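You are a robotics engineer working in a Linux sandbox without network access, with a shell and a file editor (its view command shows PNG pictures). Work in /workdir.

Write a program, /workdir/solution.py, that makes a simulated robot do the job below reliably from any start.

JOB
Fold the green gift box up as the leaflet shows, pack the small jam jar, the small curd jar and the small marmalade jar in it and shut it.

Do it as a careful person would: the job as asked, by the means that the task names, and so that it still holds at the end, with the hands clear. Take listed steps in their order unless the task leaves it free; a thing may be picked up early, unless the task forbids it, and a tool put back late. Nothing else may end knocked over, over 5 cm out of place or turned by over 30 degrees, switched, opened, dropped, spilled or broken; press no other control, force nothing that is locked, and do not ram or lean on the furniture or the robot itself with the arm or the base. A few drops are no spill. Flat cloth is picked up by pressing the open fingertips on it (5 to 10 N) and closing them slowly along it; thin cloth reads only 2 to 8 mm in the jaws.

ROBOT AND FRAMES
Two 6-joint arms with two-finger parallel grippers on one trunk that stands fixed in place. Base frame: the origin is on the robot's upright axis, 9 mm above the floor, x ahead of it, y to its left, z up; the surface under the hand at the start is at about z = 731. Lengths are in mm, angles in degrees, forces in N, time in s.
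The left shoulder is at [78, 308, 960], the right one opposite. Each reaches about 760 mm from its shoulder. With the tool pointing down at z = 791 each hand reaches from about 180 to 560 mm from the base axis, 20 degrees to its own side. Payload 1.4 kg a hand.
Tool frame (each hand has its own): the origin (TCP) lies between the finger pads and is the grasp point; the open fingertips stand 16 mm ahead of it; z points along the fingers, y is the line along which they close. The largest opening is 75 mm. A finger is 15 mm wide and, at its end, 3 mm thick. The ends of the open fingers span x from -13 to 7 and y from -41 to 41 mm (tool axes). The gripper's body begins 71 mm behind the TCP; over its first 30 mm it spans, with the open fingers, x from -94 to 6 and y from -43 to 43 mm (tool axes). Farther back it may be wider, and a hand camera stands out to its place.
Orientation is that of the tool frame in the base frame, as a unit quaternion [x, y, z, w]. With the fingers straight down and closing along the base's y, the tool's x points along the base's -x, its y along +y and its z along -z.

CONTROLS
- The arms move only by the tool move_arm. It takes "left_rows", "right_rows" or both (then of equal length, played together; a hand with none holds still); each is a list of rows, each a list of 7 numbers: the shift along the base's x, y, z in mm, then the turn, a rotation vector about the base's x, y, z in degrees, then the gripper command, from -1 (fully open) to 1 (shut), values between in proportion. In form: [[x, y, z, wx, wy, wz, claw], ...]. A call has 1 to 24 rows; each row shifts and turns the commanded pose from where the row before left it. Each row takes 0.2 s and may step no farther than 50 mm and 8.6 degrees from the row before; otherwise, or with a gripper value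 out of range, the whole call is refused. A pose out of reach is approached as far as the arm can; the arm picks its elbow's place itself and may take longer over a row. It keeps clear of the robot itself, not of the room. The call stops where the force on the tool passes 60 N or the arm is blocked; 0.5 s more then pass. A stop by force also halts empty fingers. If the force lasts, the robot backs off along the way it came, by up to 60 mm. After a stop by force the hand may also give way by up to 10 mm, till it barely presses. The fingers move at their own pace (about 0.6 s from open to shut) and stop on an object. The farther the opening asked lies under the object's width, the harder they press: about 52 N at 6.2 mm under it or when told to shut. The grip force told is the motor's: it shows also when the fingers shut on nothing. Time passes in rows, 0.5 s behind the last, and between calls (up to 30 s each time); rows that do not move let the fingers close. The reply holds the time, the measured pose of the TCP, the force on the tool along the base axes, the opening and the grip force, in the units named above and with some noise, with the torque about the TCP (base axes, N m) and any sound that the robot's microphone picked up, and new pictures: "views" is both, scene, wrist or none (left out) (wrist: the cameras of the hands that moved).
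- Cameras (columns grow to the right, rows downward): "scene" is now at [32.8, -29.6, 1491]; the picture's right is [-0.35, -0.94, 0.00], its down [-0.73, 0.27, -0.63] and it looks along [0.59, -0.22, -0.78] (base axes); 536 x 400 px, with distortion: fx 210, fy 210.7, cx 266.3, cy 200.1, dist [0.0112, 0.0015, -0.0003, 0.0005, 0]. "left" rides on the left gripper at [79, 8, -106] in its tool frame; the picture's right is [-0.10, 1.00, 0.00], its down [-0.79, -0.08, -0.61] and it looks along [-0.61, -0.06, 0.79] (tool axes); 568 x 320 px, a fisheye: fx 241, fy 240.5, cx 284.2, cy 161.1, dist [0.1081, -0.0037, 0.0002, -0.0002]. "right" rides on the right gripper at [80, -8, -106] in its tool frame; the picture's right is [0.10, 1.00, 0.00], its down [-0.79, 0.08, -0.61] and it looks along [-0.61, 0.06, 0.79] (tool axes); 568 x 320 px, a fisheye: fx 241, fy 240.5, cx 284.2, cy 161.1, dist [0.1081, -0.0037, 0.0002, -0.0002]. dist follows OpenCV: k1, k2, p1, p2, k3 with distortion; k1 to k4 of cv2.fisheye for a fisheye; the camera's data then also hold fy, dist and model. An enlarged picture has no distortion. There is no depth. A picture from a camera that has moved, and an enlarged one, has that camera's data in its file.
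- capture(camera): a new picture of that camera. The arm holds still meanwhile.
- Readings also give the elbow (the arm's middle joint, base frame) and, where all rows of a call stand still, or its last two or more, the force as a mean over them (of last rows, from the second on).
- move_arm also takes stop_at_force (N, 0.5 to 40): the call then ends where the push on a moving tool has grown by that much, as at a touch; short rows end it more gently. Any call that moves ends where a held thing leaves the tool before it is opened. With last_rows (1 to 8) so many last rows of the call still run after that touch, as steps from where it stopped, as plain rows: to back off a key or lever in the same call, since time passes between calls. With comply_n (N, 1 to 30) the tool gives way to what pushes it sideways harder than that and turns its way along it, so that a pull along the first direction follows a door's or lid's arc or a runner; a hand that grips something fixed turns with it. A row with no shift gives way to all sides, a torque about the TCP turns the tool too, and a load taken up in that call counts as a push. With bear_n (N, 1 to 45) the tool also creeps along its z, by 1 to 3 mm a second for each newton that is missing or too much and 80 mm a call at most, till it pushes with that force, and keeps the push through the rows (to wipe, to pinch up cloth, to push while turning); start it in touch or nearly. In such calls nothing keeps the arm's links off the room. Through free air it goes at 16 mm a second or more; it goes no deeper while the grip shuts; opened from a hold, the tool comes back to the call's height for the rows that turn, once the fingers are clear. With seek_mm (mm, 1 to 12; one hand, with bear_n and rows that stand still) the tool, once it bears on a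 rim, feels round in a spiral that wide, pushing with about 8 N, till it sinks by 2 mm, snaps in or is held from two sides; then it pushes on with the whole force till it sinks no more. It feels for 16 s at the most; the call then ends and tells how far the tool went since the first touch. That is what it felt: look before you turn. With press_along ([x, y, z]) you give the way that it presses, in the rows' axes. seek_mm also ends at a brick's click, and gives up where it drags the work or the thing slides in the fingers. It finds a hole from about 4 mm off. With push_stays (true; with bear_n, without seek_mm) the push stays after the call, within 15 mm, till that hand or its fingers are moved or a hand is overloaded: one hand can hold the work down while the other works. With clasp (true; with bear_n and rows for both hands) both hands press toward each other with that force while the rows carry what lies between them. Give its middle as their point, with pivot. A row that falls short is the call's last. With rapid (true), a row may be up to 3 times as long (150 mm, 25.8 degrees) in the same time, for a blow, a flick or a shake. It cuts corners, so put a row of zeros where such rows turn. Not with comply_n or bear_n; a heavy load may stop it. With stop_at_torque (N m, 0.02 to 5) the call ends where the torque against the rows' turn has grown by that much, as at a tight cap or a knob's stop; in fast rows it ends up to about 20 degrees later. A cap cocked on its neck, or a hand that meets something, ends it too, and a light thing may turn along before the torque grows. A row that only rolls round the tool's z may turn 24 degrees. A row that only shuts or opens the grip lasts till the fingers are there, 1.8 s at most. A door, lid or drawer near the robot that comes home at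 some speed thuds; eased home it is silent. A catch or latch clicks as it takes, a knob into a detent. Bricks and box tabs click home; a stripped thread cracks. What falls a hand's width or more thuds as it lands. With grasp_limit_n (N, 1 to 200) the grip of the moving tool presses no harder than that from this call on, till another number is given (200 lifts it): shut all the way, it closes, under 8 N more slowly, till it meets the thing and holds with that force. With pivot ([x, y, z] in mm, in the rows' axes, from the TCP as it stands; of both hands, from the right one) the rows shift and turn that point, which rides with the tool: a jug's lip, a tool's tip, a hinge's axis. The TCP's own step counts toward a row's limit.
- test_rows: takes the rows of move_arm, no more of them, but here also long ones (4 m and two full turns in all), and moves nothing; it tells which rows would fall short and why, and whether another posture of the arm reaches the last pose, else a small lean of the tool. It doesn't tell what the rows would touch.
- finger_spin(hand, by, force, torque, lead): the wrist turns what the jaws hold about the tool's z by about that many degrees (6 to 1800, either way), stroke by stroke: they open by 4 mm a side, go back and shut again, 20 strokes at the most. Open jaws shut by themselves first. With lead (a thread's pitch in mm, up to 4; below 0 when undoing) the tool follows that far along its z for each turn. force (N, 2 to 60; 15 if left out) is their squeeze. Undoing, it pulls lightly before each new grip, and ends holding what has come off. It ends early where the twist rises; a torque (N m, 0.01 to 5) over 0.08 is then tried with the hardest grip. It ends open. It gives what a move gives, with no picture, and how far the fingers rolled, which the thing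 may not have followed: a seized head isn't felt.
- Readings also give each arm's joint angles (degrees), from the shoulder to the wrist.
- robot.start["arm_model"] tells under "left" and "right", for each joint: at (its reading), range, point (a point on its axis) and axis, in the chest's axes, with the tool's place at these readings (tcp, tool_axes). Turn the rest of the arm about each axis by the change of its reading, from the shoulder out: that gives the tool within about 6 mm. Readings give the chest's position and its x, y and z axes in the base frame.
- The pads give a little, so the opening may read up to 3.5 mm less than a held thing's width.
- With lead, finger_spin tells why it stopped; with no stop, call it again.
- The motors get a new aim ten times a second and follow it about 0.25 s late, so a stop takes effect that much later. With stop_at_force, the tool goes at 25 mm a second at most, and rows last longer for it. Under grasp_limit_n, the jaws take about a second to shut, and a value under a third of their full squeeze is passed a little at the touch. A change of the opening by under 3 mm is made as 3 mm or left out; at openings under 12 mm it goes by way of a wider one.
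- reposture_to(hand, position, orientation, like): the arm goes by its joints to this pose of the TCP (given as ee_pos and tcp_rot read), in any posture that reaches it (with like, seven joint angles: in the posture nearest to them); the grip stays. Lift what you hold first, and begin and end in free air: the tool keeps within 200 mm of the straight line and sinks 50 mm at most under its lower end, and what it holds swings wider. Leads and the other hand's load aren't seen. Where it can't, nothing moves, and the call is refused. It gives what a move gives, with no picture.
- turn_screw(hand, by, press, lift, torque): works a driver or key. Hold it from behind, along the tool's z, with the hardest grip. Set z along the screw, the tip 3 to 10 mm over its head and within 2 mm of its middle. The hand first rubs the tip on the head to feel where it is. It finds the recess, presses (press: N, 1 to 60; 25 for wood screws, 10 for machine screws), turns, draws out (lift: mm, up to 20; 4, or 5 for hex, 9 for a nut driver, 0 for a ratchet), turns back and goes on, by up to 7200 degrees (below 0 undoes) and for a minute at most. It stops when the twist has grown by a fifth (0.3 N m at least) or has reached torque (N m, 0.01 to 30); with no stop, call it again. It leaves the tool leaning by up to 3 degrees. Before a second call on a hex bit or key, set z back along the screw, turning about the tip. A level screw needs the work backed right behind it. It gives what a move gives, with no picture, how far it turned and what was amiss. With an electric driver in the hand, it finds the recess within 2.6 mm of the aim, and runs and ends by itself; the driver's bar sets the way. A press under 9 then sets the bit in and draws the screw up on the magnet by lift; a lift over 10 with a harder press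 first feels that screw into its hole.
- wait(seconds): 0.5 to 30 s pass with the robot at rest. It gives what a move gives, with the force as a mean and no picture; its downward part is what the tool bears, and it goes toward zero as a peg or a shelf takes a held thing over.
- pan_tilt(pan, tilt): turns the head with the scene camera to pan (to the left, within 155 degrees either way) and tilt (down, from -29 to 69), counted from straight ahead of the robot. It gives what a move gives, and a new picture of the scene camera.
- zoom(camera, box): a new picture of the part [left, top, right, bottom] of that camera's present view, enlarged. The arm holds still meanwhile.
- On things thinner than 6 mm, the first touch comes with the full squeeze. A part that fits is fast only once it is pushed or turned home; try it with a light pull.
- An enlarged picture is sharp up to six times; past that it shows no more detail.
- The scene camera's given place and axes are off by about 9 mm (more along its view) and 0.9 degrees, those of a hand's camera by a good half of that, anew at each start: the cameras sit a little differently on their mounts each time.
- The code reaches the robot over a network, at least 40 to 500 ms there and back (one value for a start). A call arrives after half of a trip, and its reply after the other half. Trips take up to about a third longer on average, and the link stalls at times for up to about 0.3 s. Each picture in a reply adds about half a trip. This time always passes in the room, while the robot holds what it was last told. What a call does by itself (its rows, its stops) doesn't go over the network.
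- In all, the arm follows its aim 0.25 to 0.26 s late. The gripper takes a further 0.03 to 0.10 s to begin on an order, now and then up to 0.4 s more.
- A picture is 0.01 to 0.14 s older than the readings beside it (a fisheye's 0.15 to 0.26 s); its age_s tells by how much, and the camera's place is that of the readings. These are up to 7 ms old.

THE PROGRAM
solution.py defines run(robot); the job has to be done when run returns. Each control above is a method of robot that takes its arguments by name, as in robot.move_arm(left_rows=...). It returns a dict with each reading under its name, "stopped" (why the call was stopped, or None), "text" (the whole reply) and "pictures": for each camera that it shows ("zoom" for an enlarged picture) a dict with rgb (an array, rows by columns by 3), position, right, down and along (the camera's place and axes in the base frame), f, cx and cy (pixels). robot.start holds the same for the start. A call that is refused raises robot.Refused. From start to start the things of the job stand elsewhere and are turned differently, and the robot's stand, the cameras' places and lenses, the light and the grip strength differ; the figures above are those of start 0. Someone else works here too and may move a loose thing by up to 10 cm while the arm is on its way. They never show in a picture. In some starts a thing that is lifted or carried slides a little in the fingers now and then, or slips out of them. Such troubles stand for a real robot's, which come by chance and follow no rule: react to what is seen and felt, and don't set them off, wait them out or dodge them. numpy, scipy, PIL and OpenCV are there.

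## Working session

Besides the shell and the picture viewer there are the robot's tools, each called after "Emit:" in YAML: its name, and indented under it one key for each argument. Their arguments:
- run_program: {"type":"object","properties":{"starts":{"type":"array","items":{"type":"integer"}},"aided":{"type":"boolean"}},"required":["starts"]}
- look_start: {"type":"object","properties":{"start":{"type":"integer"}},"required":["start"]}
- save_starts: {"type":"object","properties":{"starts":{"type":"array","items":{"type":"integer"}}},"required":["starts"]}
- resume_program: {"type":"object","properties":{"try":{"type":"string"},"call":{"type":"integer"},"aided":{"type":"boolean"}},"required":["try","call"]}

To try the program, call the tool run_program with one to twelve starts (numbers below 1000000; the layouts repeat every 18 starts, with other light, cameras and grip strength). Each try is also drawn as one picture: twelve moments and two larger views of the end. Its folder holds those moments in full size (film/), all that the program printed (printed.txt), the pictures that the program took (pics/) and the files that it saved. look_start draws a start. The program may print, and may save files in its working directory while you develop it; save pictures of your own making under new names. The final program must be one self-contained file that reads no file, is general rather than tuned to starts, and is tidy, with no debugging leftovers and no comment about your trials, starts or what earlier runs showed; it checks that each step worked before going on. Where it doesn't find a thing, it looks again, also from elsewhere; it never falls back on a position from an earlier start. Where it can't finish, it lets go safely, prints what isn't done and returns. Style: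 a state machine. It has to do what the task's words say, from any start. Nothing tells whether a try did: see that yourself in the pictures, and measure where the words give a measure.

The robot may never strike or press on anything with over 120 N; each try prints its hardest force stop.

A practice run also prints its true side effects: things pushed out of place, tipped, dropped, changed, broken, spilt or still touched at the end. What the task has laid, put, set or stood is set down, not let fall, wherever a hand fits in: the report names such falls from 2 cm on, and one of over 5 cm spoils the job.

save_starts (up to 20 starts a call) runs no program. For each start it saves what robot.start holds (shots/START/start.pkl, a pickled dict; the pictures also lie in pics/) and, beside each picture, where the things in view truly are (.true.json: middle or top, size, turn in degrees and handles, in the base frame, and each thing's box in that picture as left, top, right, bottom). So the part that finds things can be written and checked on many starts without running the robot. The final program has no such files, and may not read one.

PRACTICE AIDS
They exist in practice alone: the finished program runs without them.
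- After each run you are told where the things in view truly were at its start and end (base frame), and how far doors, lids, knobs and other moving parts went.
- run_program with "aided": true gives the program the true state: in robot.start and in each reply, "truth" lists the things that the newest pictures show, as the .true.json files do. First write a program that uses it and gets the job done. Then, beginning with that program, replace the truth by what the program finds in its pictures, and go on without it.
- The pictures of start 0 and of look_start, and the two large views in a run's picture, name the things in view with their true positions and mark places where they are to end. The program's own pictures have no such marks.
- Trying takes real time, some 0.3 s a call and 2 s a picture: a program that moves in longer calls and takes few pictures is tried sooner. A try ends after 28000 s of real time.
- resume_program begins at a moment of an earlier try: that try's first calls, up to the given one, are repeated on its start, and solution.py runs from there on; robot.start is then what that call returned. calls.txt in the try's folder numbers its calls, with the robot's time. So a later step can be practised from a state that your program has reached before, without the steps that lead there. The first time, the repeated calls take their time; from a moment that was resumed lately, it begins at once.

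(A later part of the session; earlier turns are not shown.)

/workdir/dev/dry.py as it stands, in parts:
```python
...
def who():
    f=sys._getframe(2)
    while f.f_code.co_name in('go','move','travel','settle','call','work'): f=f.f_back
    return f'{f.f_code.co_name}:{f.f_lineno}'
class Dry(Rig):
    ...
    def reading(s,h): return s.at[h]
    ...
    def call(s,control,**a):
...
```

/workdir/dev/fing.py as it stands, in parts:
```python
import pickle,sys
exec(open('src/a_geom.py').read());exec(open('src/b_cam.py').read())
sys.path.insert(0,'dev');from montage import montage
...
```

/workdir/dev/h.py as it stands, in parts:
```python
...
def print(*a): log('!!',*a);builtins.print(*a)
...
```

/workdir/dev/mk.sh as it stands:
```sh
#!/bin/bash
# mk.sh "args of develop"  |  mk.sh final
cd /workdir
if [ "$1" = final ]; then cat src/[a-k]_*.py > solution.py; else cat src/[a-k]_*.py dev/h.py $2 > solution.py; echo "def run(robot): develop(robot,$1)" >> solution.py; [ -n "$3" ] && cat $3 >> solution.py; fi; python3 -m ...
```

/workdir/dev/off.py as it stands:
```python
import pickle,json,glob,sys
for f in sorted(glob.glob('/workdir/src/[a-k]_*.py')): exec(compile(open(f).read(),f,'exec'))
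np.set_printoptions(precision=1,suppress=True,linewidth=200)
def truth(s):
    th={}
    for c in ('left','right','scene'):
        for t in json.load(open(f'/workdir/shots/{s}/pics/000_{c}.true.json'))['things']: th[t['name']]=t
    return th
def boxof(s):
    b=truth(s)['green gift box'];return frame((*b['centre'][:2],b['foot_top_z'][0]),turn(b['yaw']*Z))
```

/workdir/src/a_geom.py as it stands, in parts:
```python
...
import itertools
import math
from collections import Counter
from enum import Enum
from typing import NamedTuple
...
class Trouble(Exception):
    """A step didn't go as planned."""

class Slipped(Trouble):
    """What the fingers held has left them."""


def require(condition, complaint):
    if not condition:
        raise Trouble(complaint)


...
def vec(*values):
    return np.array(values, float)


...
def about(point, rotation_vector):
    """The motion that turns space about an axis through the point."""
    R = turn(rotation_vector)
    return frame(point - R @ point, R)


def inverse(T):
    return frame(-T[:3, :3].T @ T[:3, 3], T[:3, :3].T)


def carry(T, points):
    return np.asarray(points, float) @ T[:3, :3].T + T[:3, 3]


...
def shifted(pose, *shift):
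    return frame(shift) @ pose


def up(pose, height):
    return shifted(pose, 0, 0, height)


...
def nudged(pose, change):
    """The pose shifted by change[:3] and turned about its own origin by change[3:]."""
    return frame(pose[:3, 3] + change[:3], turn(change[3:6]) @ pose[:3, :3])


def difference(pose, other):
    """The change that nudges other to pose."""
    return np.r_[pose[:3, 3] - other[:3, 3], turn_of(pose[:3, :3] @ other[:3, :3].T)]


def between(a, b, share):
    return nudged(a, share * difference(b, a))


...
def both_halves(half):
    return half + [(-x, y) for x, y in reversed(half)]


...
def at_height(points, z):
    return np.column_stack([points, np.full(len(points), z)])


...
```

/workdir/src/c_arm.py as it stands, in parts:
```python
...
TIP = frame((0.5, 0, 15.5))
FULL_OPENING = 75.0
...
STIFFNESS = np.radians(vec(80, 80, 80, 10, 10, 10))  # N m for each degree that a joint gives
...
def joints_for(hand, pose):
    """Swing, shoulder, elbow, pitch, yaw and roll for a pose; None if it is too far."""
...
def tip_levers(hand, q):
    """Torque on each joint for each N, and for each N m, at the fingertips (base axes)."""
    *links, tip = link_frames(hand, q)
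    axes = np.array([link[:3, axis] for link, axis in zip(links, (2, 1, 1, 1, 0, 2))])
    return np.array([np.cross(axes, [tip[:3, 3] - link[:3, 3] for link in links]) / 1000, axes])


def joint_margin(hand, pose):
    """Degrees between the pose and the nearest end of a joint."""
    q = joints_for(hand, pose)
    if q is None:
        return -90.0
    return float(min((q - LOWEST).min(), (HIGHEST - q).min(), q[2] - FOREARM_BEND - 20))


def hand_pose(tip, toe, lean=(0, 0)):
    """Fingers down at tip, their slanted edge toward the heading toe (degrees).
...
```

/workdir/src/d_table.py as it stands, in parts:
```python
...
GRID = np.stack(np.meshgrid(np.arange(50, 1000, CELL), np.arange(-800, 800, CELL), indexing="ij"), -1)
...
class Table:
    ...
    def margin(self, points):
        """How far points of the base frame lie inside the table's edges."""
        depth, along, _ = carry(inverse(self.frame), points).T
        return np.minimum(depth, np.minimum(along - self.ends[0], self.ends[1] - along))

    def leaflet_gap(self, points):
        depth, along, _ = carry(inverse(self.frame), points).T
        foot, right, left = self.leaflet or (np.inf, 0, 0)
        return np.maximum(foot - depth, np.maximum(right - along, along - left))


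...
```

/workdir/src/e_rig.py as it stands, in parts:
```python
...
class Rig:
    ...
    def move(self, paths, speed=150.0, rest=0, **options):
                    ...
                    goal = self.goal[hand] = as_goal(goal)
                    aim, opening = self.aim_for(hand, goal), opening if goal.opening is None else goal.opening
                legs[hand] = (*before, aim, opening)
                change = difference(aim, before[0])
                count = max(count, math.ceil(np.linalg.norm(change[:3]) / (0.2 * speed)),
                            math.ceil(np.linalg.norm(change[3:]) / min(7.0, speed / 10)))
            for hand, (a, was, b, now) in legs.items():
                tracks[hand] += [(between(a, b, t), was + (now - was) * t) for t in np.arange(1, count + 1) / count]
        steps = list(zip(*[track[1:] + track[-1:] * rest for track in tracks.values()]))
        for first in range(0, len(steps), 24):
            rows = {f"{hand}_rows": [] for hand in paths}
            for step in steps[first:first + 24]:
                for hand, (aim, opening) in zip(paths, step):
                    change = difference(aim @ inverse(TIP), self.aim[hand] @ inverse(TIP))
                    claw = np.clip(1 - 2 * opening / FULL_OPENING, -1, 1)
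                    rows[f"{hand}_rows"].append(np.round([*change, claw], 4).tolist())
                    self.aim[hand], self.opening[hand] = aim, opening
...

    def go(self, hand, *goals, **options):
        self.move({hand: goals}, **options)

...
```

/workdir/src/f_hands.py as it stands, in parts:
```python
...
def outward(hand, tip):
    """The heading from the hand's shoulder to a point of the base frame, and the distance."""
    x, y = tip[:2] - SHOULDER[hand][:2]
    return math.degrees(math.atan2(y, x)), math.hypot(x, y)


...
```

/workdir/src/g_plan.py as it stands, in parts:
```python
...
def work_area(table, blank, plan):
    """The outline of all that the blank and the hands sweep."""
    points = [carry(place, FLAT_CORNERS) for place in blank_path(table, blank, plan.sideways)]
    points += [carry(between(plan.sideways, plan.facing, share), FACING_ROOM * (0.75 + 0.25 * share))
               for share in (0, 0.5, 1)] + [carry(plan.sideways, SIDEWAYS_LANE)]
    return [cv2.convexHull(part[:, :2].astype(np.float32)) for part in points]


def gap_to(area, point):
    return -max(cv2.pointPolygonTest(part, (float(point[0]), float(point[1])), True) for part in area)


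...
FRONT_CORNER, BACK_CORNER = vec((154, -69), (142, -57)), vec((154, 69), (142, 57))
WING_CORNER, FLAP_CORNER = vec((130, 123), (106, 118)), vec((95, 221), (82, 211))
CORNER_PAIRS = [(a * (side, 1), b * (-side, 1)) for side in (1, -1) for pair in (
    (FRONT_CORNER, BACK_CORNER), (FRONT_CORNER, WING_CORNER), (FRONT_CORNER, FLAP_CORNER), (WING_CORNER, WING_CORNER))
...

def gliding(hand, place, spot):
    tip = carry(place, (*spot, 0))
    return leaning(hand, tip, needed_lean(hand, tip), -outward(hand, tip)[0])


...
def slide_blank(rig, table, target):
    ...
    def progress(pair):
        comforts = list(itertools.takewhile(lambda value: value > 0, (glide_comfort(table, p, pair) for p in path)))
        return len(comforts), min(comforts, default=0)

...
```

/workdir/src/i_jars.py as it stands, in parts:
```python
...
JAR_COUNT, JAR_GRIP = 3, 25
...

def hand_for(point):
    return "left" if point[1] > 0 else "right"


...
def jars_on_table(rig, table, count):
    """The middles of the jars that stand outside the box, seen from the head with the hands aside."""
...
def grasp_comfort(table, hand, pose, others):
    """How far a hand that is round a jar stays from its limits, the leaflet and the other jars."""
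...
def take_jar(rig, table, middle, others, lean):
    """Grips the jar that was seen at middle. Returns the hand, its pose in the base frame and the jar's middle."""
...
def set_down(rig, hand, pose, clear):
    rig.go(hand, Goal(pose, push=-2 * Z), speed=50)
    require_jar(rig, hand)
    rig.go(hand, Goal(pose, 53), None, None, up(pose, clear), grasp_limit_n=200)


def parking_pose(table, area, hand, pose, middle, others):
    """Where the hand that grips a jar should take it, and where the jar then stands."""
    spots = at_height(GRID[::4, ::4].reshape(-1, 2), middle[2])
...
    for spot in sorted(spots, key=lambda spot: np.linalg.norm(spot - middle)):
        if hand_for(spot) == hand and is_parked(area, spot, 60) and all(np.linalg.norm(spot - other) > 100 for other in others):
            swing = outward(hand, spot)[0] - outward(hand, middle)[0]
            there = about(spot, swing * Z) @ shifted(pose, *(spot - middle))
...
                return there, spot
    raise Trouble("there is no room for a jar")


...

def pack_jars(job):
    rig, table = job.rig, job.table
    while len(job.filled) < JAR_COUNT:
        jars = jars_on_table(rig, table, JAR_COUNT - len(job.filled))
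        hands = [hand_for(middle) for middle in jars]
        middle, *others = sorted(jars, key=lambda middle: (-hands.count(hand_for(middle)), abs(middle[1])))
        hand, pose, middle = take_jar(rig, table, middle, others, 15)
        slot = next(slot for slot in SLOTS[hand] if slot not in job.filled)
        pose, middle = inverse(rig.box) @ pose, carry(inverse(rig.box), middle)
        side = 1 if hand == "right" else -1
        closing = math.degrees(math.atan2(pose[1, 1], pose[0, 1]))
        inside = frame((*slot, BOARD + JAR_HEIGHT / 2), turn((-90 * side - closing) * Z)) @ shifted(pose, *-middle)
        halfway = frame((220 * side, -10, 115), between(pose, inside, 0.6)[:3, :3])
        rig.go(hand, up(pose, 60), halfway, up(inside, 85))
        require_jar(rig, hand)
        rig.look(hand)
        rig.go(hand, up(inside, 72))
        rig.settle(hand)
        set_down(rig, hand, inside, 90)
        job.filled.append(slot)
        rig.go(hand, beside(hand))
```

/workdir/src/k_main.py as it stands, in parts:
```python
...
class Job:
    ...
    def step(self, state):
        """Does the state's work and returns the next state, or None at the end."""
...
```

```bash
cd /workdir && python3 - <<'E'
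p='src/g_plan.py';s=open(p).read()
a=s.index('CORNER_PAIRS = ');b=s.index('def gliding')
s=s[:a]+'''NOTCH = vec((0, -128), (0, -108))
CORNER_PAIRS = [(a * (side, 1), b * (-side, 1)) for side in (1, -1) for pair in (
    (FRONT_CORNER, BACK_CORNER), (FRONT_CORNER, WING_CORNER), (FRONT_CORNER, FLAP_CORNER),
    (WING_CORNER, WING_CORNER), (NOTCH, WING_CORNER), (NOTCH, FLAP_CORNER)) for a, b in (pair, pair[::-1])]


'''+s[b:]
s=s.replace("return len(comforts), min(comforts, default=0)","return len(comforts), min(comforts + [5])")
open(p,'w').write(s)
p='src/i_jars.py';s=open(p).read()
a=s.index('def parking_pose');b=s.index('def pack_jars')
s=s[:a]+'''def parking_pose(table, is_good, hand, pose, middle, others):
    """Where the hand that grips a jar should take it, and where the jar then stands."""
    spots = at_height(GRID[::4, ::4].reshape(-1, 2), middle[2])
    spots = spots[(table.margin(spots) > 60) & (table.leaflet_gap(spots) > 70) & (spots[:, 0] > 300)]
    for spot in sorted(spots, key=lambda spot: np.linalg.norm(spot - middle)):
        if hand_for(spot) == hand and is_good(spot, 25) and all(np.linalg.norm(spot - other) > 100 for other in others):
            swing = outward(hand, spot)[0] - outward(hand, middle)[0]
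            there = about(spot, swing * Z) @ shifted(pose, *(spot - middle))
            if min(grasp_comfort(table, hand, between(pose, there, share), []) for share in (0.3, 0.6, 1)) > 5:
                return there, spot
    raise Trouble("there is no room for a jar")


def park_jars(job, area, reach):
    """Stands the jars outside an area and within a reach of the shoulders. Returns their middles."""
    rig, table = job.rig, job.table

    def is_good(middle, spare=0):
        return outward(hand_for(middle), middle)[1] < reach - spare and gap_to(area, middle) > 35 + spare

    for _ in range(JAR_COUNT):
        jars = sorted(jars_on_table(rig, table, JAR_COUNT - len(job.filled)), key=lambda middle: -abs(middle[1]))
        if all(map(is_good, jars)):
            return jars
        for index, middle in enumerate(jars):
            if not is_good(middle):
                others = jars[:index] + jars[index + 1:]
                hand, pose, middle = take_jar(rig, table, middle, others, 5)
                there, jars[index] = parking_pose(table, is_good, hand, pose, middle, others)
                way = [between(pose, there, share) for share in np.linspace(0, 1, 12)]
                crossing = any(np.linalg.norm(step[:3, 3] - other) < 80 for step in way for other in others)
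                rig.go(hand, *[inverse(rig.box) @ up(step, 60 if crossing else 22) for step in (pose, there)])
                set_down(rig, hand, inverse(rig.box) @ there, 60)
    raise Trouble("a jar is still in the way")


def clear_jars(job):
    park_jars(job, work_area(job.table, job.rig.box, job.plan), 630)


'''+s[b:]
s=s.replace('''        jars = jars_on_table(rig, table, JAR_COUNT - len(job.filled))
        hands''','''        jars = park_jars(job, [hull(carry(rig.box, PACKING_ROOM))], 510)
        hands''')
s=s.replace('''

def hand_for''','''PACKING_ROOM = at_height(both_halves([(130, -90), (170, 110), (110, 220)]), 0)


def hand_for''',1).replace("]}\n\nPACK","]}\nPACK")
open(p,'w').write(s)
p='src/g_plan.py';s=open(p).read()
s=s.replace('''    return [cv2.convexHull(part[:, :2].astype(np.float32)) for part in points]
''','''    return list(map(hull, points))


def hull(points):
    return cv2.convexHull(points[:, :2].astype(np.float32))
''')
open(p,'w').write(s)
E
head -12 src/i_jars.py; python3 dev/dry.py all FRONT_EDGE;  python3 dev/dry.py 10 END v
```

```text
# ---------------------------------------------------------------- jars

JAR_COUNT, JAR_GRIP = 3, 25
SLOTS = {"left": [(0, 9), (-49, -5), (49, -5)], "right": [(0, 9), (49, -5), (-49, -5)]}
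PACKING_ROOM = at_height(both_halves([(130, -90), (170, 110), (110, 220)]), 0)


def hand_for(point):
    return "left" if point[1] > 0 else "right"

== 0 [400.  10.] -171 [420.   0.] -90 slides 2.2 calls 27 rows 172 looks 8
== 1 [420.  10.] -171 [420.   0.] -90 slides 1.2 calls 22 rows 149 looks 4
== 2 [420.  10.] -171 [420.   0.] -90 slides 1.0 calls 28 rows 176 looks 4
== 3 [420.  10.] -171 [420.   0.] -90 slides 1.0 calls 28 rows 164 looks 4
== 4 [400.  10.] -171 [420.   0.] -90 slides 1.2 calls 22 rows 144 looks 4
== 5 [400.  10.] -171 [420.   0.] -90 slides 3.2 calls 25 rows 173 looks 12
== 6 [400.  10.] -171 [420.   0.] -90 slides 1.2 calls 29 rows 180 looks 4
== 7 [440.  25.] -171 [450.   0.] -90 slides 1.0 calls 14 rows 103 looks 4
== 8 [400.  10.] -171 [420.   0.] -90 slides 1.0 calls 21 rows 136 looks 4
== 9 [410.  10.] -171 [420.   0.] -90 slides 1.0 calls 28 rows 162 looks 4
== 10 [400.  10.] -171 [420.   0.] -90 slides 2.0 calls 33 rows 200 looks 8
== 11 [400.  10.] -171 [420.   0.] -90 slides 3.0 calls 24 rows 168 looks 12
== 12 [400.  10.] -171 [420.   0.] -90 slides 2.0 calls 26 rows 165 looks 8
== 13 [400.  10.] -171 [410.   0.] -90 slides 1.0 calls 21 rows 113 looks 4
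== 14 [400.  10.] -171 [420.   0.] -90 calls 5 rows 28 looks 0
  CLEAR FAILED there is no room for a jar clear_jars:124 park_jars:115 parking_pose:97
== 15 [400.  10.] -171 [410.   0.] -90 slides 1.0 calls 14 rows 92 looks 4
== 16 [400.  10.] -171 [400.   0.] -90 slides 1.2 calls 29 rows 163 looks 4
== 17 [400.  10.] -171 [420.   0.] -90 slides 2.2 calls 27 rows 157 looks 8
== 10 [400.  10.] -171 [420.   0.] -90 slides 2.0 calls 246 rows 1651 looks 61
  FLAP_EDGE lift_edge:26 Rflap=4 Rlid=0
  FLAP_EDGE lift_edge:27 Rlid=0 Rflap=4
  FLAP_EDGE lift_edge:28 Rflap=0
  FLAP_EDGE lift_edge:30 Rflap=0
  FLAP_EDGE lift_edge:33 Rlid=0
  FLAP_EDGE lift_edge:34 Rlid=0
  FRONT press:57 Rbottom=0
  FRONT press:59 Rbottom=0
  FRONT raise_front:79 Lfront=0
  FRONT lift_off:65 Rbottom=0
  BACK press:55 Lfront=0
  BACK press:57 Lfront=0 Lbottom=0
  BACK press:59 Lbottom=0 Lfront=0
  BACK raise_back:103 Rflap=0
  BACK raise_back:107 Rflap=0
  BACK raise_back:109 Rflap=0 Rlid=0 Rback=0 Rrw=0
  BACK raise_back:114 Lbottom=0 Lfront=0 Rlid=0 Rflap=0 Rlw=4 Rrw=0
  BACK raise_back:114 Lbottom=0 Lfront=0
  BACK raise_back:114 Lbottom=0 Lfront=0 hands=17
  BACK raise_back:116 Lbottom=0 Lfront=0 Rlid=0 Rflap=0 Rrw=0 Rlw=4
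  BACK lift_off:65 Lbottom=0 Lfront=0
  TURN pinch_front:142 Rfront=0
  TURN turn_box:154 Rfront=0 Rrw=0 Rlid=0 Rflap=0
  TURN let_go:72 Rfront=0
  TURN let_go:73 Rfront=5
  EARS press:57 Lbottom=0
  EARS press:59 Lbottom=0
  EARS fold_ear:194 Rrfe=0
  EARS fold_ear:196 Rrfe=0 Rfront=0
  EARS fold_ear:191 Rrbe=4
  EARS fold_ear:196 Rrbe=0
  EARS lift_off:65 Lbottom=0
  EARS press:57 Rbottom=0 Rrfe=4
  EARS press:59 Rbottom=0 Rrfe=4
  EARS fold_ear:194 Llfe=0
  EARS fold_ear:196 Llfe=0 Lfront=0
  EARS fold_ear:196 Llbe=0 Lback=0 Llw=3
  EARS lift_off:65 Rbottom=0 Rrfe=5
  LEFT_SIDE pinch_front:142 Rfront=0
  LEFT_SIDE raise_side:242 Ljar=6 Lli=2
  LEFT_SIDE raise_side:243 Rfront=0
  LEFT_SIDE let_go:72 Rfront=1
  LEFT_SIDE hold_back_ear:273 Rrbe=0
  LEFT_SIDE hold_back_ear:275 Rrbe=0
  LEFT_SIDE roll_side:298 Rrbe=0 Lli=0 Llo=0 Llt=0 Llfe=0 Llbe=0
  LEFT_SIDE roll_side:298 Lbottom=5 Llfe=0 Llbe=0 Llo=3 Rrbe=0
  LEFT_SIDE roll_side:301 Llfe=0 Llbe=0 Llo=4 Rrbe=0
  LEFT_SIDE roll_side:302 Llfe=0 Llbe=0 Llo=3 Rrbe=0
  LEFT_SIDE roll_side:303 Lbottom=0 Llfe=1 Llbe=2 Llo=0 Rrbe=0
  LEFT_SIDE roll_side:304 Lbottom=2 Llo=0 Rrbe=0
  LEFT_SIDE let_go:72 Rrbe=0
  LEFT_SIDE roll_side:315 Llt=0 Lli=0 Llo=1
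  LEFT_SIDE lift_off:65 Llo=1 Llt=0 Lli=0
  RIGHT_SIDE pinch_front:142 Lfront=0
  RIGHT_SIDE raise_side:240 Lfront=0
  RIGHT_SIDE raise_side:242 Rri=1
  RIGHT_SIDE raise_side:243 Lfront=0
  RIGHT_SIDE roll_side:298 Lfront=1 Rri=0 Rro=0 Rrt=0 Rrfe=0 Rrbe=0
  RIGHT_SIDE roll_side:298 Lfront=1 Rrfe=0 Rrbe=0 Rro=2
  RIGHT_SIDE roll_side:301 Lfront=1 Rrfe=0 Rrbe=0 Rro=2
  RIGHT_SIDE roll_side:302 Lfront=1 Rrfe=0 Rrbe=0 Rro=1
  RIGHT_SIDE roll_side:303 Lfront=1 Rbottom=1 Rrfe=2 Rrbe=1 Rro=0
  RIGHT_SIDE roll_side:304 Lfront=1 Rbottom=4 Rro=0
  RIGHT_SIDE let_go:72 Lfront=1
  RIGHT_SIDE roll_side:315 Rrt=0 Rri=0 Rro=2
  RIGHT_SIDE lift_off:65 Rro=2 Rrt=0 Rri=0
  PACK set_down:84 Lback=1 Llid=1
  PACK set_down:84 Rfront=5
  PACK set_down:84 Lfront=4
  WINGS fold_wings:25 Llw=0 Rrw=0
  FLAP press:57 Llo=0 Llt=0 Lli=1
  FLAP press:59 Llo=0 Llt=0 Lli=1
  FLAP fold_flap:54 Rflap=0
  FLAP fold_flap:56 Rflap=0 Rlid=0 Rrw=2
  FLAP fold_flap:57 Rlid=0 Rflap=0
  FLAP lift_off:65 Llo=0 Llt=0 Lli=1
  LID enter_wings:95 Llw=0 Rrw=0 Llid=0 Rlid=0 Llo=2 Llt=3 Rro=2 Rrt=1
  LID leave_lid:105 Rlid=2
  LID shut_lid:118 Rlid=0 Rflap=0
  LID leave_lid:105 Llid=0
  LID press:55 Llid=3 Llw=0
  LID press:57 Llw=0 Llo=0 Llt=1 Lli=2
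  LID press:59 Llw=0 Llo=0 Llt=1 Lli=2
  LID shut_lid:124 Rlid=1 Rflap=0
  LID shut_lid:124 Rlid=3 Rflap=0
  LID shut_lid:124 Rlid=0 Rflap=0
  LID shut_lid:124 Rlid=0 Rflap=0
  LID shut_lid:124 Rlid=0 Rflap=0
  LID shut_lid:124 Rlid=0 Rflap=0
  LID shut_lid:125 Rlid=0 Rflap=0
  LID lift_off:65 Rlid=0 Rflap=0
  LID lift_off:66 Rlid=0 Rflap=3
  LID lift_off:65 Llw=0 Llo=0 Llt=1 Lli=2
  LID lift_off:66 Llid=3 Llw=0
```

```bash
cd /workdir && python3 - <<'E'
p='src/i_jars.py';s=open(p).read()
s=s.replace('def parking_pose(table, is_good,','def parking_pose(table, room,').replace('parking_pose(table, is_good,','parking_pose(table, room,')
s=s.replace('''    spots = spots[(table.margin(spots) > 60) & (table.leaflet_gap(spots) > 70) & (spots[:, 0] > 300)]
    for spot in sorted(spots, key=lambda spot: np.linalg.norm(spot - middle)):
        if hand_for(spot) == hand and is_good(spot, 25) and all(np.linalg.norm(spot - other) > 100 for other in others):
''','''    spots = spots[(table.margin(spots) > 55) & (table.leaflet_gap(spots) > 70) & (spots[:, 0] > 300)]
    spots = [spot for spot in spots if hand_for(spot) == hand and room(spot) > 10]
    for spot in sorted(spots, key=lambda spot: np.linalg.norm(spot - middle) - 10 * min(room(spot), 35)):
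        if all(np.linalg.norm(spot - other) > 100 for other in others):
''')
s=s.replace('''    def is_good(middle, spare=0):
        return outward(hand_for(middle), middle)[1] < reach - spare and gap_to(area, middle) > 35 + spare
''','''    def room(middle):
        return min(reach - outward(hand_for(middle), middle)[1], gap_to(area, middle) - 30)
''').replace('if all(map(is_good, jars)):','if min(map(room, jars)) > 0:').replace('if not is_good(middle):','if room(middle) <= 0:')
open(p,'w').write(s)
p='src/e_rig.py';s=open(p).read()
a=s.index('        steps = list(zip(*[track[1:]');b=s.index('    def go(self')
s=s[:a]+'''        steps = [dict(zip(paths, step)) for step in zip(*[track[1:] + track[-1:] * rest for track in tracks.values()])]
        while steps:
            del steps[:self.play(steps[:24], options)]

    def play(self, steps, options):
        """Sends steps, each an aim and an opening for some hands, and returns how many of them were made."""
        rows = {f"{hand}_rows": [] for hand in steps[0]}
        for step in steps:
            for hand, (aim, self.opening[hand]) in step.items():
                before = self.aim[hand] @ inverse(TIP)
                change = difference(aim @ inverse(TIP), before)
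                change /= max(1, np.linalg.norm(change[:3]) / 49, np.linalg.norm(change[3:]) / 8.5)
                claw = np.clip(1 - 2 * self.opening[hand] / FULL_OPENING, -1, 1)
                rows[f"{hand}_rows"].append(np.round([*change, claw], 4).tolist())
                self.aim[hand] = nudged(before, change) @ TIP
        reply = self.call("move_arm", **rows, **options)
        if not reply["stopped"] and "out of reach" not in reply["text"]:
            return len(steps)
        self.aim.update({hand: self.reading(hand) for hand in steps[0]})
        lost_touch = re.search(r"row (\\d+).*left the tool", reply["stopped"] or "")
        require(lost_touch, f"a move was stopped: {reply['stopped'] or 'out of reach'}")
        return max(1, int(lost_touch[1]) - 1)

'''+s[b:]
open(p,'w').write(s)
p='src/a_geom.py';s=open(p).read()
s=s.replace('import math\n','import math\nimport re\n').replace('''class Slipped(Trouble):
    """What the fingers held has left them."""


''','')
open(p,'w').write(s)
E
sed -i "s/'call','work'/'call','work','play'/" dev/dry.py; python3 dev/dry.py all FRONT_EDGE | cut -c1-120 | grep -v ^==; dev/mk.sh "until='BACK',most=2"
```

```text
  CLEAR FAILED there is no room for a jar clear_jars:125 park_jars:116 parking_pose:98
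```

Emit:
run_program:
  starts: [4]
  aided: true

```text
start 4: the program ran to its end; ended at 175 s after 130 calls; force stops 0; side effects: none; picture: runs/089_start4/film.png
truly, at the start (base frame, mm): green gift box middle [460.0, -85.0, 741.0], turned -88.0 degrees; small jam jar middle [441.0, 240.0, 760.0], turned -112.0 degrees; green gift box inside top [464.0, -85.0, 743.0], turned -88.0 degrees; small curd jar middle [686.0, 21.0, 760.0], turned 138.0 degrees; small marmalade jar middle [667.0, -355.0, 760.0], turned 85.0 degrees; green gift box left front ear middle [376.0, 25.0, 741.0], turned to -0.0 degrees (shut 90.0, open 0.0); green gift box left inner wall middle [455.0, 109.0, 741.0], turned to -0.0 degrees (shut 90.0, open 0.0); green gift box left wall top middle [456.0, 75.0, 741.0], turned to -0.0 degrees (shut 90.0, open 0.0); green gift box left outer wall middle [457.0, 40.0, 741.0], turned to 0.0 degrees (shut 90.0, open 0.0); green gift box right front ear middle [382.0, -200.0, 741.0], turned to -0.0 degrees (shut 90.0, open 0.0); green gift box front wall middle [378.0, -87.0, 741.0], turned to 0.0 degrees (shut 90.0, open 0.0); green gift box right outer wall middle [464.0, -210.0, 741.0], turned to 0.0 degrees (shut 90.0, open 0.0); green gift box right wall top middle [465.0, -245.0, 741.0], turned to -0.0 degrees (shut 90.0, open 0.0); green gift box left back ear middle [539.0, 30.0, 741.0], turned to 0.0 degrees (shut 90.0, open 0.0); green gift box right inner wall middle [466.0, -279.0, 741.0], turned to -0.0 degrees (shut 90.0, open 0.0); green gift box right back ear middle [545.0, -195.0, 741.0], turned to 0.0 degrees (shut 90.0, open 0.0)
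truly, at the end (base frame, mm): green gift box middle [352.0, 6.0, 741.0], turned -153.0 degrees; small jam jar middle [489.0, 363.0, 760.0], turned -94.0 degrees; green gift box inside top [354.0, 2.0, 743.0], turned -153.0 degrees; small curd jar middle [636.0, 245.0, 760.0], turned 157.0 degrees; small marmalade jar middle [667.0, -355.0, 760.0], turned 85.0 degrees; green gift box right lid wing middle [334.0, -188.0, 741.0], turned to -0.0 degrees (shut 90.0, open 0.0); green gift box left front ear middle [415.0, 130.0, 741.0], turned to 0.2 degrees (shut 90.0, open 0.0); green gift box left wall top middle [495.0, 79.0, 741.0], turned to -0.1 degrees (shut 90.0, open 0.0); green gift box left outer wall middle [464.0, 63.0, 741.0], turned to 0.0 degrees (shut 90.0, open 0.0); green gift box left inner wall middle [525.0, 94.0, 742.0], turned to 0.4 degrees (shut 90.0, open 0.0); green gift box tuck flap middle [463.0, -210.0, 741.0], turned to 0.0 degrees (shut 90.0, open 0.0); green gift box lid middle [427.0, -141.0, 741.0], turned to 0.0 degrees (shut 90.0, open 0.0); green gift box right back ear middle [289.0, -118.0, 741.0], turned to 0.0 degrees (shut 90.0, open 0.0); green gift box front wall middle [315.0, 79.0, 741.0], turned to 0.0 degrees (shut 90.0, open 0.0); green gift box back wall middle [390.0, -68.0, 741.0], turned to -0.1 degrees (shut 90.0, open 0.0); green gift box left back ear middle [490.0, -15.0, 741.0], turned to 0.1 degrees (shut 90.0, open 0.0)
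truly, parts that move: green gift box left front ear turns from 90 (shut) to 0 (open) degrees: -0 at the start, -0 to 0.6 on the way, 0.2 at the end; green gift box left inner wall turns from 90 (shut) to 0 (open) degrees: -0 at the start, -0 to 0.4 on the way, 0.4 at the end; green gift box left wall top turns from 90 (shut) to 0 (open) degrees: -0 at the start, -0.1 to -0 on the way, -0.1 at the end; green gift box left outer wall turns from 90 (shut) to 0 (open) degrees: 0 at the start, 0 to 0.5 on the way, 0 at the end; green gift box right front ear turns from 90 (shut) to 0 (open) degrees: -0 at the start, -0 to -0 on the way, 0 at the end; green gift box front wall turns from 90 (shut) to 0 (open) degrees: 0 at the start, 0 to 0 on the way, 0 at the end; green gift box right outer wall turns from 90 (shut) to 0 (open) degrees: 0 at the start, -0.4 to 0 on the way, -0.1 at the end; green gift box right wall top turns from 90 (shut) to 0 (open) degrees: -0 at the start, -0.1 to -0 on the way, -0.1 at the end
Trying to slide the blank within reach: the box doesn't look as it should.
Trying to slide the blank within reach: the blank doesn't slide to its place.
```

```bash
cd /workdir && sed -n '/STATE.*PLACE/,$p' runs/089_start4/log.txt | grep -v release | cut -c1-200 | head -70
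```

```text
STATE 35 PLACE box 458 -86 -88  jam[489, 363, 760] cur[636, 245, 760] mar[667, -355, 760]
   36 m slide_blank L[-152  -69   71] lag[-2  0 -1] F[ 0  0 -1] w0.0 R[129 124  71] lag[ 1 -1 -1] F[ 0  0 -1] w0.0
  37 look slide_blank l #3 377/392 err[-2.7 -1. ] -1.0
  38 look slide_blank r #4 186/190 err[-3.6 -2.1] -0.8
   39 m slide_blank L[-154  -70   11] lag[0 1 1] F[ 0  0 -1] w0.0 R[129 122  12] lag[1 1 0] F[ 0  0 -1] w0.0
   40 m slide_blank L[-155  -72   -1] lag[1 3 1] F[ 0  0 -6] w0.0 R[131 115   0] lag[-1  8  0] F[-1  2 -8] w0.0
   42 m slide_blank L[-201   12   -1] lag[20 64  1] F[  5  10 -13] w0.0 R[  68 -140    4] lag[-21  16  -4] F[-5 -1 -8] w0.0
   43 m slide_blank L[-200   13   89] lag[-1 -1  0] F[0 0 1] w0.0 R[  69 -141   93] lag[-1  2  0] F[0 0 2] w0.0
  44 look slide_blank l #5 246/262 err[-5.6 20.2] -1.9
  45 look slide_blank r #6 367/387 err[-7.8 -1.5] -1.0
   46 m slide_blank L[-156  -69   69] lag[2 0 1] F[0 0 0] w0.0 R[ 95 220  70] lag[0 1 0] F[ 0  0 -1] w0.0
  47 look slide_blank l #8 225/233 err[-5.3  0.2] -1.4
  48 look slide_blank r #9 260/267 err[-6.1 -1.8] -1.4
   49 m slide_blank L[-156  -69   12] lag[2 0 0] F[ 0  0 -2] w0.0 R[ 96 219  11] lag[-1  2  1] F[0 0 0] w0.0
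   50 m slide_blank L[-155  -72   -2] lag[1 3 2] F[ 0  0 -6] w0.0 R[100 219  -2] lag[-5  2  2] F[ 0  0 -5] w0.0
   51 m slide_blank L[-158  -66   -2] lag[-54  65   0] F[ -8  10 -15] w0.0 R[ 91 190  -2] lag[ -2 -14   0] F[-1 -6 -5] w0.0
   52 m slide_blank L[-157  -68   86] lag[-1  2  2] F[0 0 2] w0.0 R[ 92 192  87] lag[-1 -2  1] F[0 0 3] w0.0
  53 LOST slide_blank #10 [(30, 221), (45, 213)] box 352 -1 -152 
!! Trying to slide the blank within reach: the box doesn't look as it should.
STATE 61 PLACE box 352 -1 -152  jam[489, 363, 760] cur[636, 245, 760] mar[667, -355, 760]
   62 m find_box_again L[  78 -451  239] lag[3 3 1] F[0 0 1] w14.0 R[219 419 240] lag[0 2 0] F[0 0 0] w14.0
  64 look find_box_again s #12 562/648 err[-5.5 -1.6] -0.2
   65 m slide_blank L[-156  -68   70] lag[ 2 -1  0] F[ 0  0 -1] w0.0 R[ 97 217  68] lag[-2  4  2] F[0 0 0] w0.0
  66 look slide_blank l #13 204/218 err[-3.9 -2.4] -0.4
  67 look slide_blank r #14 250/261 err[-4.3 -1.8] -0.4
   68 m slide_blank L[-154  -70   11] lag[0 1 1] F[ 0  0 -1] w0.0 R[ 95 220  11] lag[0 1 1] F[ 0  0 -1] w0.0
   69 m slide_blank L[-153  -71   -2] lag[-1  2  2] F[ 0  0 -6] w0.0 R[ 99 219  -2] lag[-4  2  2] F[ 0  0 -5] w0.0
   70 m slide_blank L[-155  -64   -2] lag[-50  68   0] F[ -7  11 -15] w0.0 R[ 95 199  -2] lag[ -2 -12  -1] F[ 0 -5 -6] w0.0
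   71 m slide_blank L[-157  -65   87] lag[2 1 1] F[0 0 1] w0.0 R[ 97 202  86] lag[-2 -3  2] F[0 0 3] w0.0
  72 look slide_blank l #15 236/243 err[-2.1 23.8] -0.7
  73 look slide_blank r #16 276/287 err[-5.2 -1.5] -0.3
   74 m slide_blank L[-155  -69   70] lag[1 0 0] F[ 0  0 -1] w0.0 R[ 97 221  69] lag[-2  0  1] F[0 0 0] w0.0
  75 look slide_blank l #18 241/256 err[-4.3 -0.9] -0.5
  76 look slide_blank r #19 248/258 err[-4.3 -1.7] -0.5
   77 m slide_blank L[-154  -70   11] lag[0 1 1] F[ 0  0 -1] w0.0 R[ 97 221  11] lag[-2  0  1] F[0 0 0] w0.0
   78 m slide_blank L[-153  -73   -3] lag[-1  4  3] F[ 0  0 -5] w0.0 R[100 221  -2] lag[-5  0  2] F[ 0  0 -5] w0.0
   79 m slide_blank L[-155  -63   -3] lag[-48  67   1] F[ -7  10 -14] w0.0 R[ 96 201  -2] lag[-4 -9 -1] F[ 0 -5 -5] w0.0
   80 m slide_blank L[-156  -66   87] lag[2 3 0] F[0 0 1] w0.0 R[ 98 203  88] lag[-2 -2  0] F[0 0 2] w0.0
  81 look slide_blank l #20 229/244 err[-2.5 22.8] -0.6
  82 look slide_blank r #22 293/300 err[-4.8 -1.3] -0.5
   83 m slide_blank L[-155  -71   70] lag[1 2 0] F[0 0 0] w0.0 R[ 97 220  70] lag[-2  1  0] F[0 0 0] w0.0
  84 look slide_blank l #24 236/248 err[-4.3 -1.2] -0.6
  85 look slide_blank r #25 246/258 err[-4.3 -1.7] -0.6
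   86 m slide_blank L[-155  -70   11] lag[1 1 1] F[ 0  0 -1] w0.0 R[ 97 221  12] lag[-2  0  0] F[ 0  0 -1] w0.0
   87 m slide_blank L[-152  -73   -3] lag[-2  4  3] F[ 0  0 -5] w0.0 R[101 220  -2] lag[-6  1  2] F[ 0  0 -5] w0.0
   88 m slide_blank L[-150  -57   -3] lag[-52  60   1] F[ -8   9 -14] w0.0 R[ 96 204  -1] lag[ -5 -12   0] F[ 0 -5 -5] w0.0
   89 m slide_blank L[-150  -57   88] lag[0 0 0] F[0 0 1] w0.0 R[100 205  90] lag[-4 -1 -1] F[0 0 1] w0.0
  90 look slide_blank l #26 244/248 err[-3.1 22.2] -1.6
  91 look slide_blank r #27 292/303 err[-3.9 -2.2] -1.6
   92 m slide_blank L[-155  -70   70] lag[1 1 0] F[0 0 0] w0.0 R[ 97 221  70] lag[-2  0  0] F[0 0 0] w0.0
  93 look slide_blank l #29 249/259 err[-3.8 -1.5] -1.6
  94 look slide_blank r #30 250/262 err[-3.9 -2. ] -1.6
   95 m slide_blank L[-154  -70   10] lag[0 1 2] F[ 0  0 -1] w0.0 R[ 98 220  11] lag[-3  1  1] F[ 0  0 -1] w0.0
   96 m slide_blank L[-153  -74   -3] lag[-1  5  3] F[ 0  0 -5] w0.0 R[102 220  -2] lag[-7  1  2] F[ 0  0 -5] w0.0
   97 m slide_blank L[-152  -66   -3] lag[-51  68   1] F[ -7  10 -15] w0.0 R[ 96 199  -1] lag[-5 -8  0] F[ 0 -4 -5] w0.0
   98 m slide_blank L[-154  -69   86] lag[2 3 1] F[0 0 2] w0.0 R[ 98 201  88] lag[-2 -2  0] F[0 0 2] w0.0
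  99 look slide_blank l #31 234/246 err[-2.  21.3] -0.9
  100 look slide_blank r #32 304/313 err[-3.7 -3.4] -1.0
   101 m slide_blank L[-154  -69   70] lag[0 0 0] F[0 0 0] w0.0 R[ 96 222  70] lag[-1 -1  0] F[ 0  0 -1] w0.0
  102 look slide_blank l #34 244/259 err[-3.8 -3. ] -1.0
  103 look slide_blank r #35 249/261 err[-3.7 -3.4] -1.0
   104 m slide_blank L[-155  -72   12] lag[1 3 0] F[ 0  0 -1] w0.0 R[ 98 221  10] lag[-3  0  2] F[0 0 0] w0.0
   105 m slide_blank R[ 98 221  10] lag[-3  0  2] F[0 0 1] w0.0
   106 m slide_blank R[ 95 221  11] lag[0 0 1] F[0 0 1] w0.0
   107 m slide_blank L[-153  -73   -2] lag[-1  4  2] F[ 0  0 -5] w0.0 R[ 96 220  -2] lag[-1  1  2] F[ 0  0 -4] w0.0
   108 m slide_blank L[-152  -64   -3] lag[-50  66   1] F[ -7  10 -14] w0.0 R[ 92 203  -1] lag[ -2 -10   0] F[ 0 -5 -5] w0.0
   109 m slide_blank L[-154  -66   86] lag[1 2 1] F[0 0 2] w0.0 R[ 96 204  87] lag[-4 -2  2] F[0 0 3] w0.0
  110 look slide_blank l #36 235/245 err[-4.2 20.1] -1.1
  111 look slide_blank r #37 279/289 err[-5.5 -2.9] -0.9
   112 m slide_blank L[-155  -70   70] lag[1 1 0] F[0 0 0] w0.0 R[ 98 220  68] lag[-3  1  2] F[0 0 0] w0.0
```

```bash
cd /workdir && ls -d runs/08[12]*; head -30 runs/082_start4/printed.txt | cut -c1-200; echo; head -24 runs/082_start28/printed.txt | cut -c1-200; grep -n "def drag" -A32 old/ops.py | cut -c1-220
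```

```text
runs/081_start10
runs/082_start28
runs/082_start4
runs/082_start8
7] -0.2
lag [-12.5  14.    3.1] [-19.2 -36.2   5.5]
expect [432.  -51.7 739. ] -116.42397110813926
  look l 338/349 err [-8.2  4.4] 0.3
  look r 360/374 err [-5.4  3.6] 0.6
21 dragged box 437 -78 741 -98  
  look l 246/274 err [-3.5  2.9] 0.8
  look r 193/217 err [-3.   2.1] 0.5
lag [-22.1  13.1   4.2] [  1.9 -33.1   2.3]
expect [400.5  -2.1 738.8] -159.52262121785915
  look l 23/326 err [-44.1  94.4] -64.4
MARK 30 

Traceback (most recent call last):
  File "solution.py", line 1047, in run
    bring(r,place(r,390,10,-171));r.move(left=rest_pose(r,'left'))
    ~~~~~^^^^^^^^^^^^^^^^^^^^^^^^
  File "solution.py", line 909, in bring
    drag(r,{'left':s,'right':-s},between(r.box,B1,1/n))
    ~~~~^^^^^^^^^^^^^^^^^^^^^^^^^^^^^^^^^^^^^^^^^^^^^^^
  File "solution.py", line 849, in drag
    look(r,'left');look(r,'right');r.rep('dragged')
    ~~~~^^^^^^^^^^
  File "solution.py", line 853, in look
    if n<.5*m: r.mark();raise Trouble('lost')
                        ^^^^^^^^^^^^^^^^^^^^^

8  -8.3] out [-15.4 -86.7  30.2] grip 17.1 w 59.2 F [  2.3   3.8 -24. ]
66 cracked R[-14.1 -64.3  11. ] F[  2.   4. -24.] w59 box 390 11 750 -157  front=44
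  look r 162/168 err [-0.7  4.2] -0.0
  look l 147/171 err [0.2 1.8] -0.3 front=21/20
77 front L[-29.5  -8.7  16.4] F[  1.   8. -22.] w0 box 393 8 750 -157  front=160 lfe=-74 rfe=-74
  look l 145/168 err [0.2 1.3] -0.5 front=84/84 lfe=-36/-36 rfe=-35/-36
MARK 79 

14:def drag(r,spots,B1,press=15):
15-    B0=r.box
16-    def P(h,t,z=3): return inverse(r.box)@reaching(h,carry(between(B0,B1,t),[*spots[h],z]))
17-    r.move(**{h:[Goal(P(h,0,80),0),P(h,0,14)] for h in HANDS});look(r,"left");look(r,"right");B0=r.box
18-    r.move(**{h:Goal(P(h,0),push=-2*Z) for h in HANDS},speed=30);r.move(**{h:Goal(P(h,0),push=-press*Z) for h in HANDS},speed=80)
19-    was=[r.pose(h)[:3,3]*(1,1,0) for h in HANDS]
20-    n=math.ceil(max(abs(wrap(heading(B1)-heading(B0)))/15,np.linalg.norm(B1[:3,3]-B0[:3,3])/80))
21-    def G(h,t):
22-        d=(P(h,t+.01)[:3,3]-P(h,t)[:3,3])*100;return Goal(P(h,t),push=press*(.35*d/max(15,np.linalg.norm(d))-Z))
23-    r.move(**{h:[G(h,t) for t in np.linspace(0,1,n+1)] for h in HANDS},speed=100)
24-    print('lag',*[r.lag(h) for h in HANDS])
25-    now=[r.pose(h)[:3,3]*(1,1,0) for h in HANDS];r.relax(*HANDS)
26-    r.move(**{h:[up(r.pose(h),15),up(r.pose(h),100)] for h in HANDS})
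27-    a,b=was[1]-was[0],now[1]-now[0];R=turn(math.degrees(math.atan2(b[1],b[0])-math.atan2(a[1],a[0]))*Z)
28-    r.expect_box(B0@frame((now[0]+now[1])/2-R@(was[0]+was[1])/2,R),8,3);print('expect',r.box[:3,3],heading(r.box))
29-    look(r,'left');look(r,'right');r.rep('dragged')
30-def look(r,h,**a):
31-    n,m=r.look(h,**a);b=r.T['']
32-    print(f'  look {h[0]} {n}/{m} err',r.box[:2,3]-b['centre'][:2],f"{wrap(heading(r.box)-b['yaw']):.1f}",*[f"{SHORT(k)}={r.folds[k]:.0f}/{r.T.get(k,b).get('now',b.get('tilt',0)):.0f}" for k in a.get('free',())])
33-    if n<.5*m: r.mark();raise Trouble('lost')
34-def crack(r,h,name,edge,out,toe,top,side=0*Z,w=74):
35-    """edge: a point on the free edge of the flat blank"""
36-    axis=np.cross(out,Z);edge=vec(*edge,0);P=about(edge+3*out,-2.4*axis)@up(about(edge,side)@hand_pose(edge+(3-w/2)*out,toe),6*sin(np.linalg.norm(side)))
37-    r.move(**{h:[Goal(back_off(P,60),w),up(P,12)]});look(r,h);r.settle(h)
38-    def G(P,inner,outer,op):
39-        a=P[:3,1]*np.sign(P[:3,1]@out)*w/2000
40-        return Goal(P,op,inner+outer,np.cross(a,outer-inner))
41-    def tips():
42-        P=r.pose(h);a=P[:3,1]*np.sign(P[:3,1]@out)*r.width(h)/2;return f"in {P[:3,3]-a} out {P[:3,3]+a} grip {r.reply[h+'_gripper_force']} w {r.width(h)} F {r.force(h)}"
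43-    r.move(**{h:G(P,-Z,-Z,w)},speed=30);r.move(**{h:G(P,-32*Z-2*out,-4*Z,w)},speed=100);print(tips(),r.reply[h+'_force'])
44-    P=nudged(P,np.r_[-1.5*out,0,0,0])
45-    r.move(**{h:G(P,-32*Z-5*out,-4*Z,0)},grasp_limit_n=20,rest=2);print(tips())
46-    pivot=edge-(w-3)*out+3*Z
```

```bash
cd /workdir && cat > dev/t2.py <<'E'
exec(open('/workdir/dev/off.py').read())
for r in (250,300,350,400,450,500,550):
    o=[]
    for lean in (-40,-30,-20,-10,0,10,20,30,40):
        P=hand_pose((60+r,300,740),0,(-lean,0))
        if joint_margin('left',P)<3: o.append('   -    ');continue
        J=tip_levers('left',joints_for('left',P))[0];C=J.T@(J/np.degrees(STIFFNESS)[:,None])*1000
        o.append(f'{C[0,2]/C[2,2]:5.2f}/{C[2,2]:.1f}')
    print(r,*o)
E
python3 dev/t2.py
```

```text
250 -0.59/4.6 -0.76/3.4 -0.87/2.4 -0.73/1.5  0.12/1.0  1.62/0.9  2.29/1.2  2.09/1.9  1.68/2.7
300    -     -0.62/3.8 -0.67/2.7 -0.46/1.9  0.25/1.4  1.30/1.3  1.87/1.6  1.81/2.3  1.54/3.1
350    -        -     -0.51/3.1 -0.28/2.3  0.30/1.8  1.08/1.8  1.54/2.1  1.57/2.8  1.39/3.7
400    -        -        -     -0.17/2.8  0.31/2.4  0.91/2.3  1.30/2.6  1.37/3.3  1.25/4.3
450    -        -        -        -      0.29/3.0  0.77/2.9  1.10/3.3  1.20/4.0  1.13/4.9
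500    -        -        -        -        -      0.65/3.6  0.94/4.0  1.05/4.7  1.02/5.7
550    -        -        -        -        -        -      0.80/4.8  0.92/5.5  0.91/6.5
```

```bash
cd /workdir && cat > dev/t2.py <<'E'
exec(open('/workdir/dev/off.py').read())
for z in (728,750,830):
  print(z,[(r,next((l for l in range(-30,70) if joint_margin('left',hand_pose((60+r,300,z),0,(-l,0)))>4),None)) for r in range(400,661,30)])
  print(z,[(r,next((l for l in range(-30,70) if joint_margin('left',hand_pose((60+r,300,z),-35,(-l,0)))>4),None)) for r in range(400,661,30)])
  print(z,[(r,next((l for l in range(-30,70) if joint_margin('left',hand_pose((60+r,300,z),90,(-l,0)))>4),None)) for r in range(400,661,30)])
E
python3 dev/t2.py
```

```text
728 [(400, -18), (430, -11), (460, -4), (490, 3), (520, 9), (550, 16), (580, 23), (610, 30), (640, 37)]
728 [(400, -20), (430, -13), (460, -6), (490, 1), (520, 8), (550, 14), (580, 21), (610, 28), (640, 35)]
728 [(400, -25), (430, -20), (460, -14), (490, -7), (520, 0), (550, 7), (580, 13), (610, 20), (640, 28)]
750 [(400, -18), (430, -11), (460, -4), (490, 3), (520, 10), (550, 16), (580, 23), (610, 30), (640, 37)]
750 [(400, -19), (430, -13), (460, -5), (490, 1), (520, 8), (550, 15), (580, 21), (610, 28), (640, 35)]
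750 [(400, -24), (430, -19), (460, -13), (490, -7), (520, 0), (550, 7), (580, 14), (610, 21), (640, 28)]
830 [(400, -12), (430, -7), (460, -1), (490, 6), (520, 13), (550, 19), (580, 26), (610, 32), (640, 39)]
830 [(400, -13), (430, -8), (460, -2), (490, 5), (520, 11), (550, 18), (580, 24), (610, 31), (640, 38)]
830 [(400, -17), (430, -13), (460, -9), (490, -3), (520, 3), (550, 10), (580, 16), (610, 23), (640, 30)]
```

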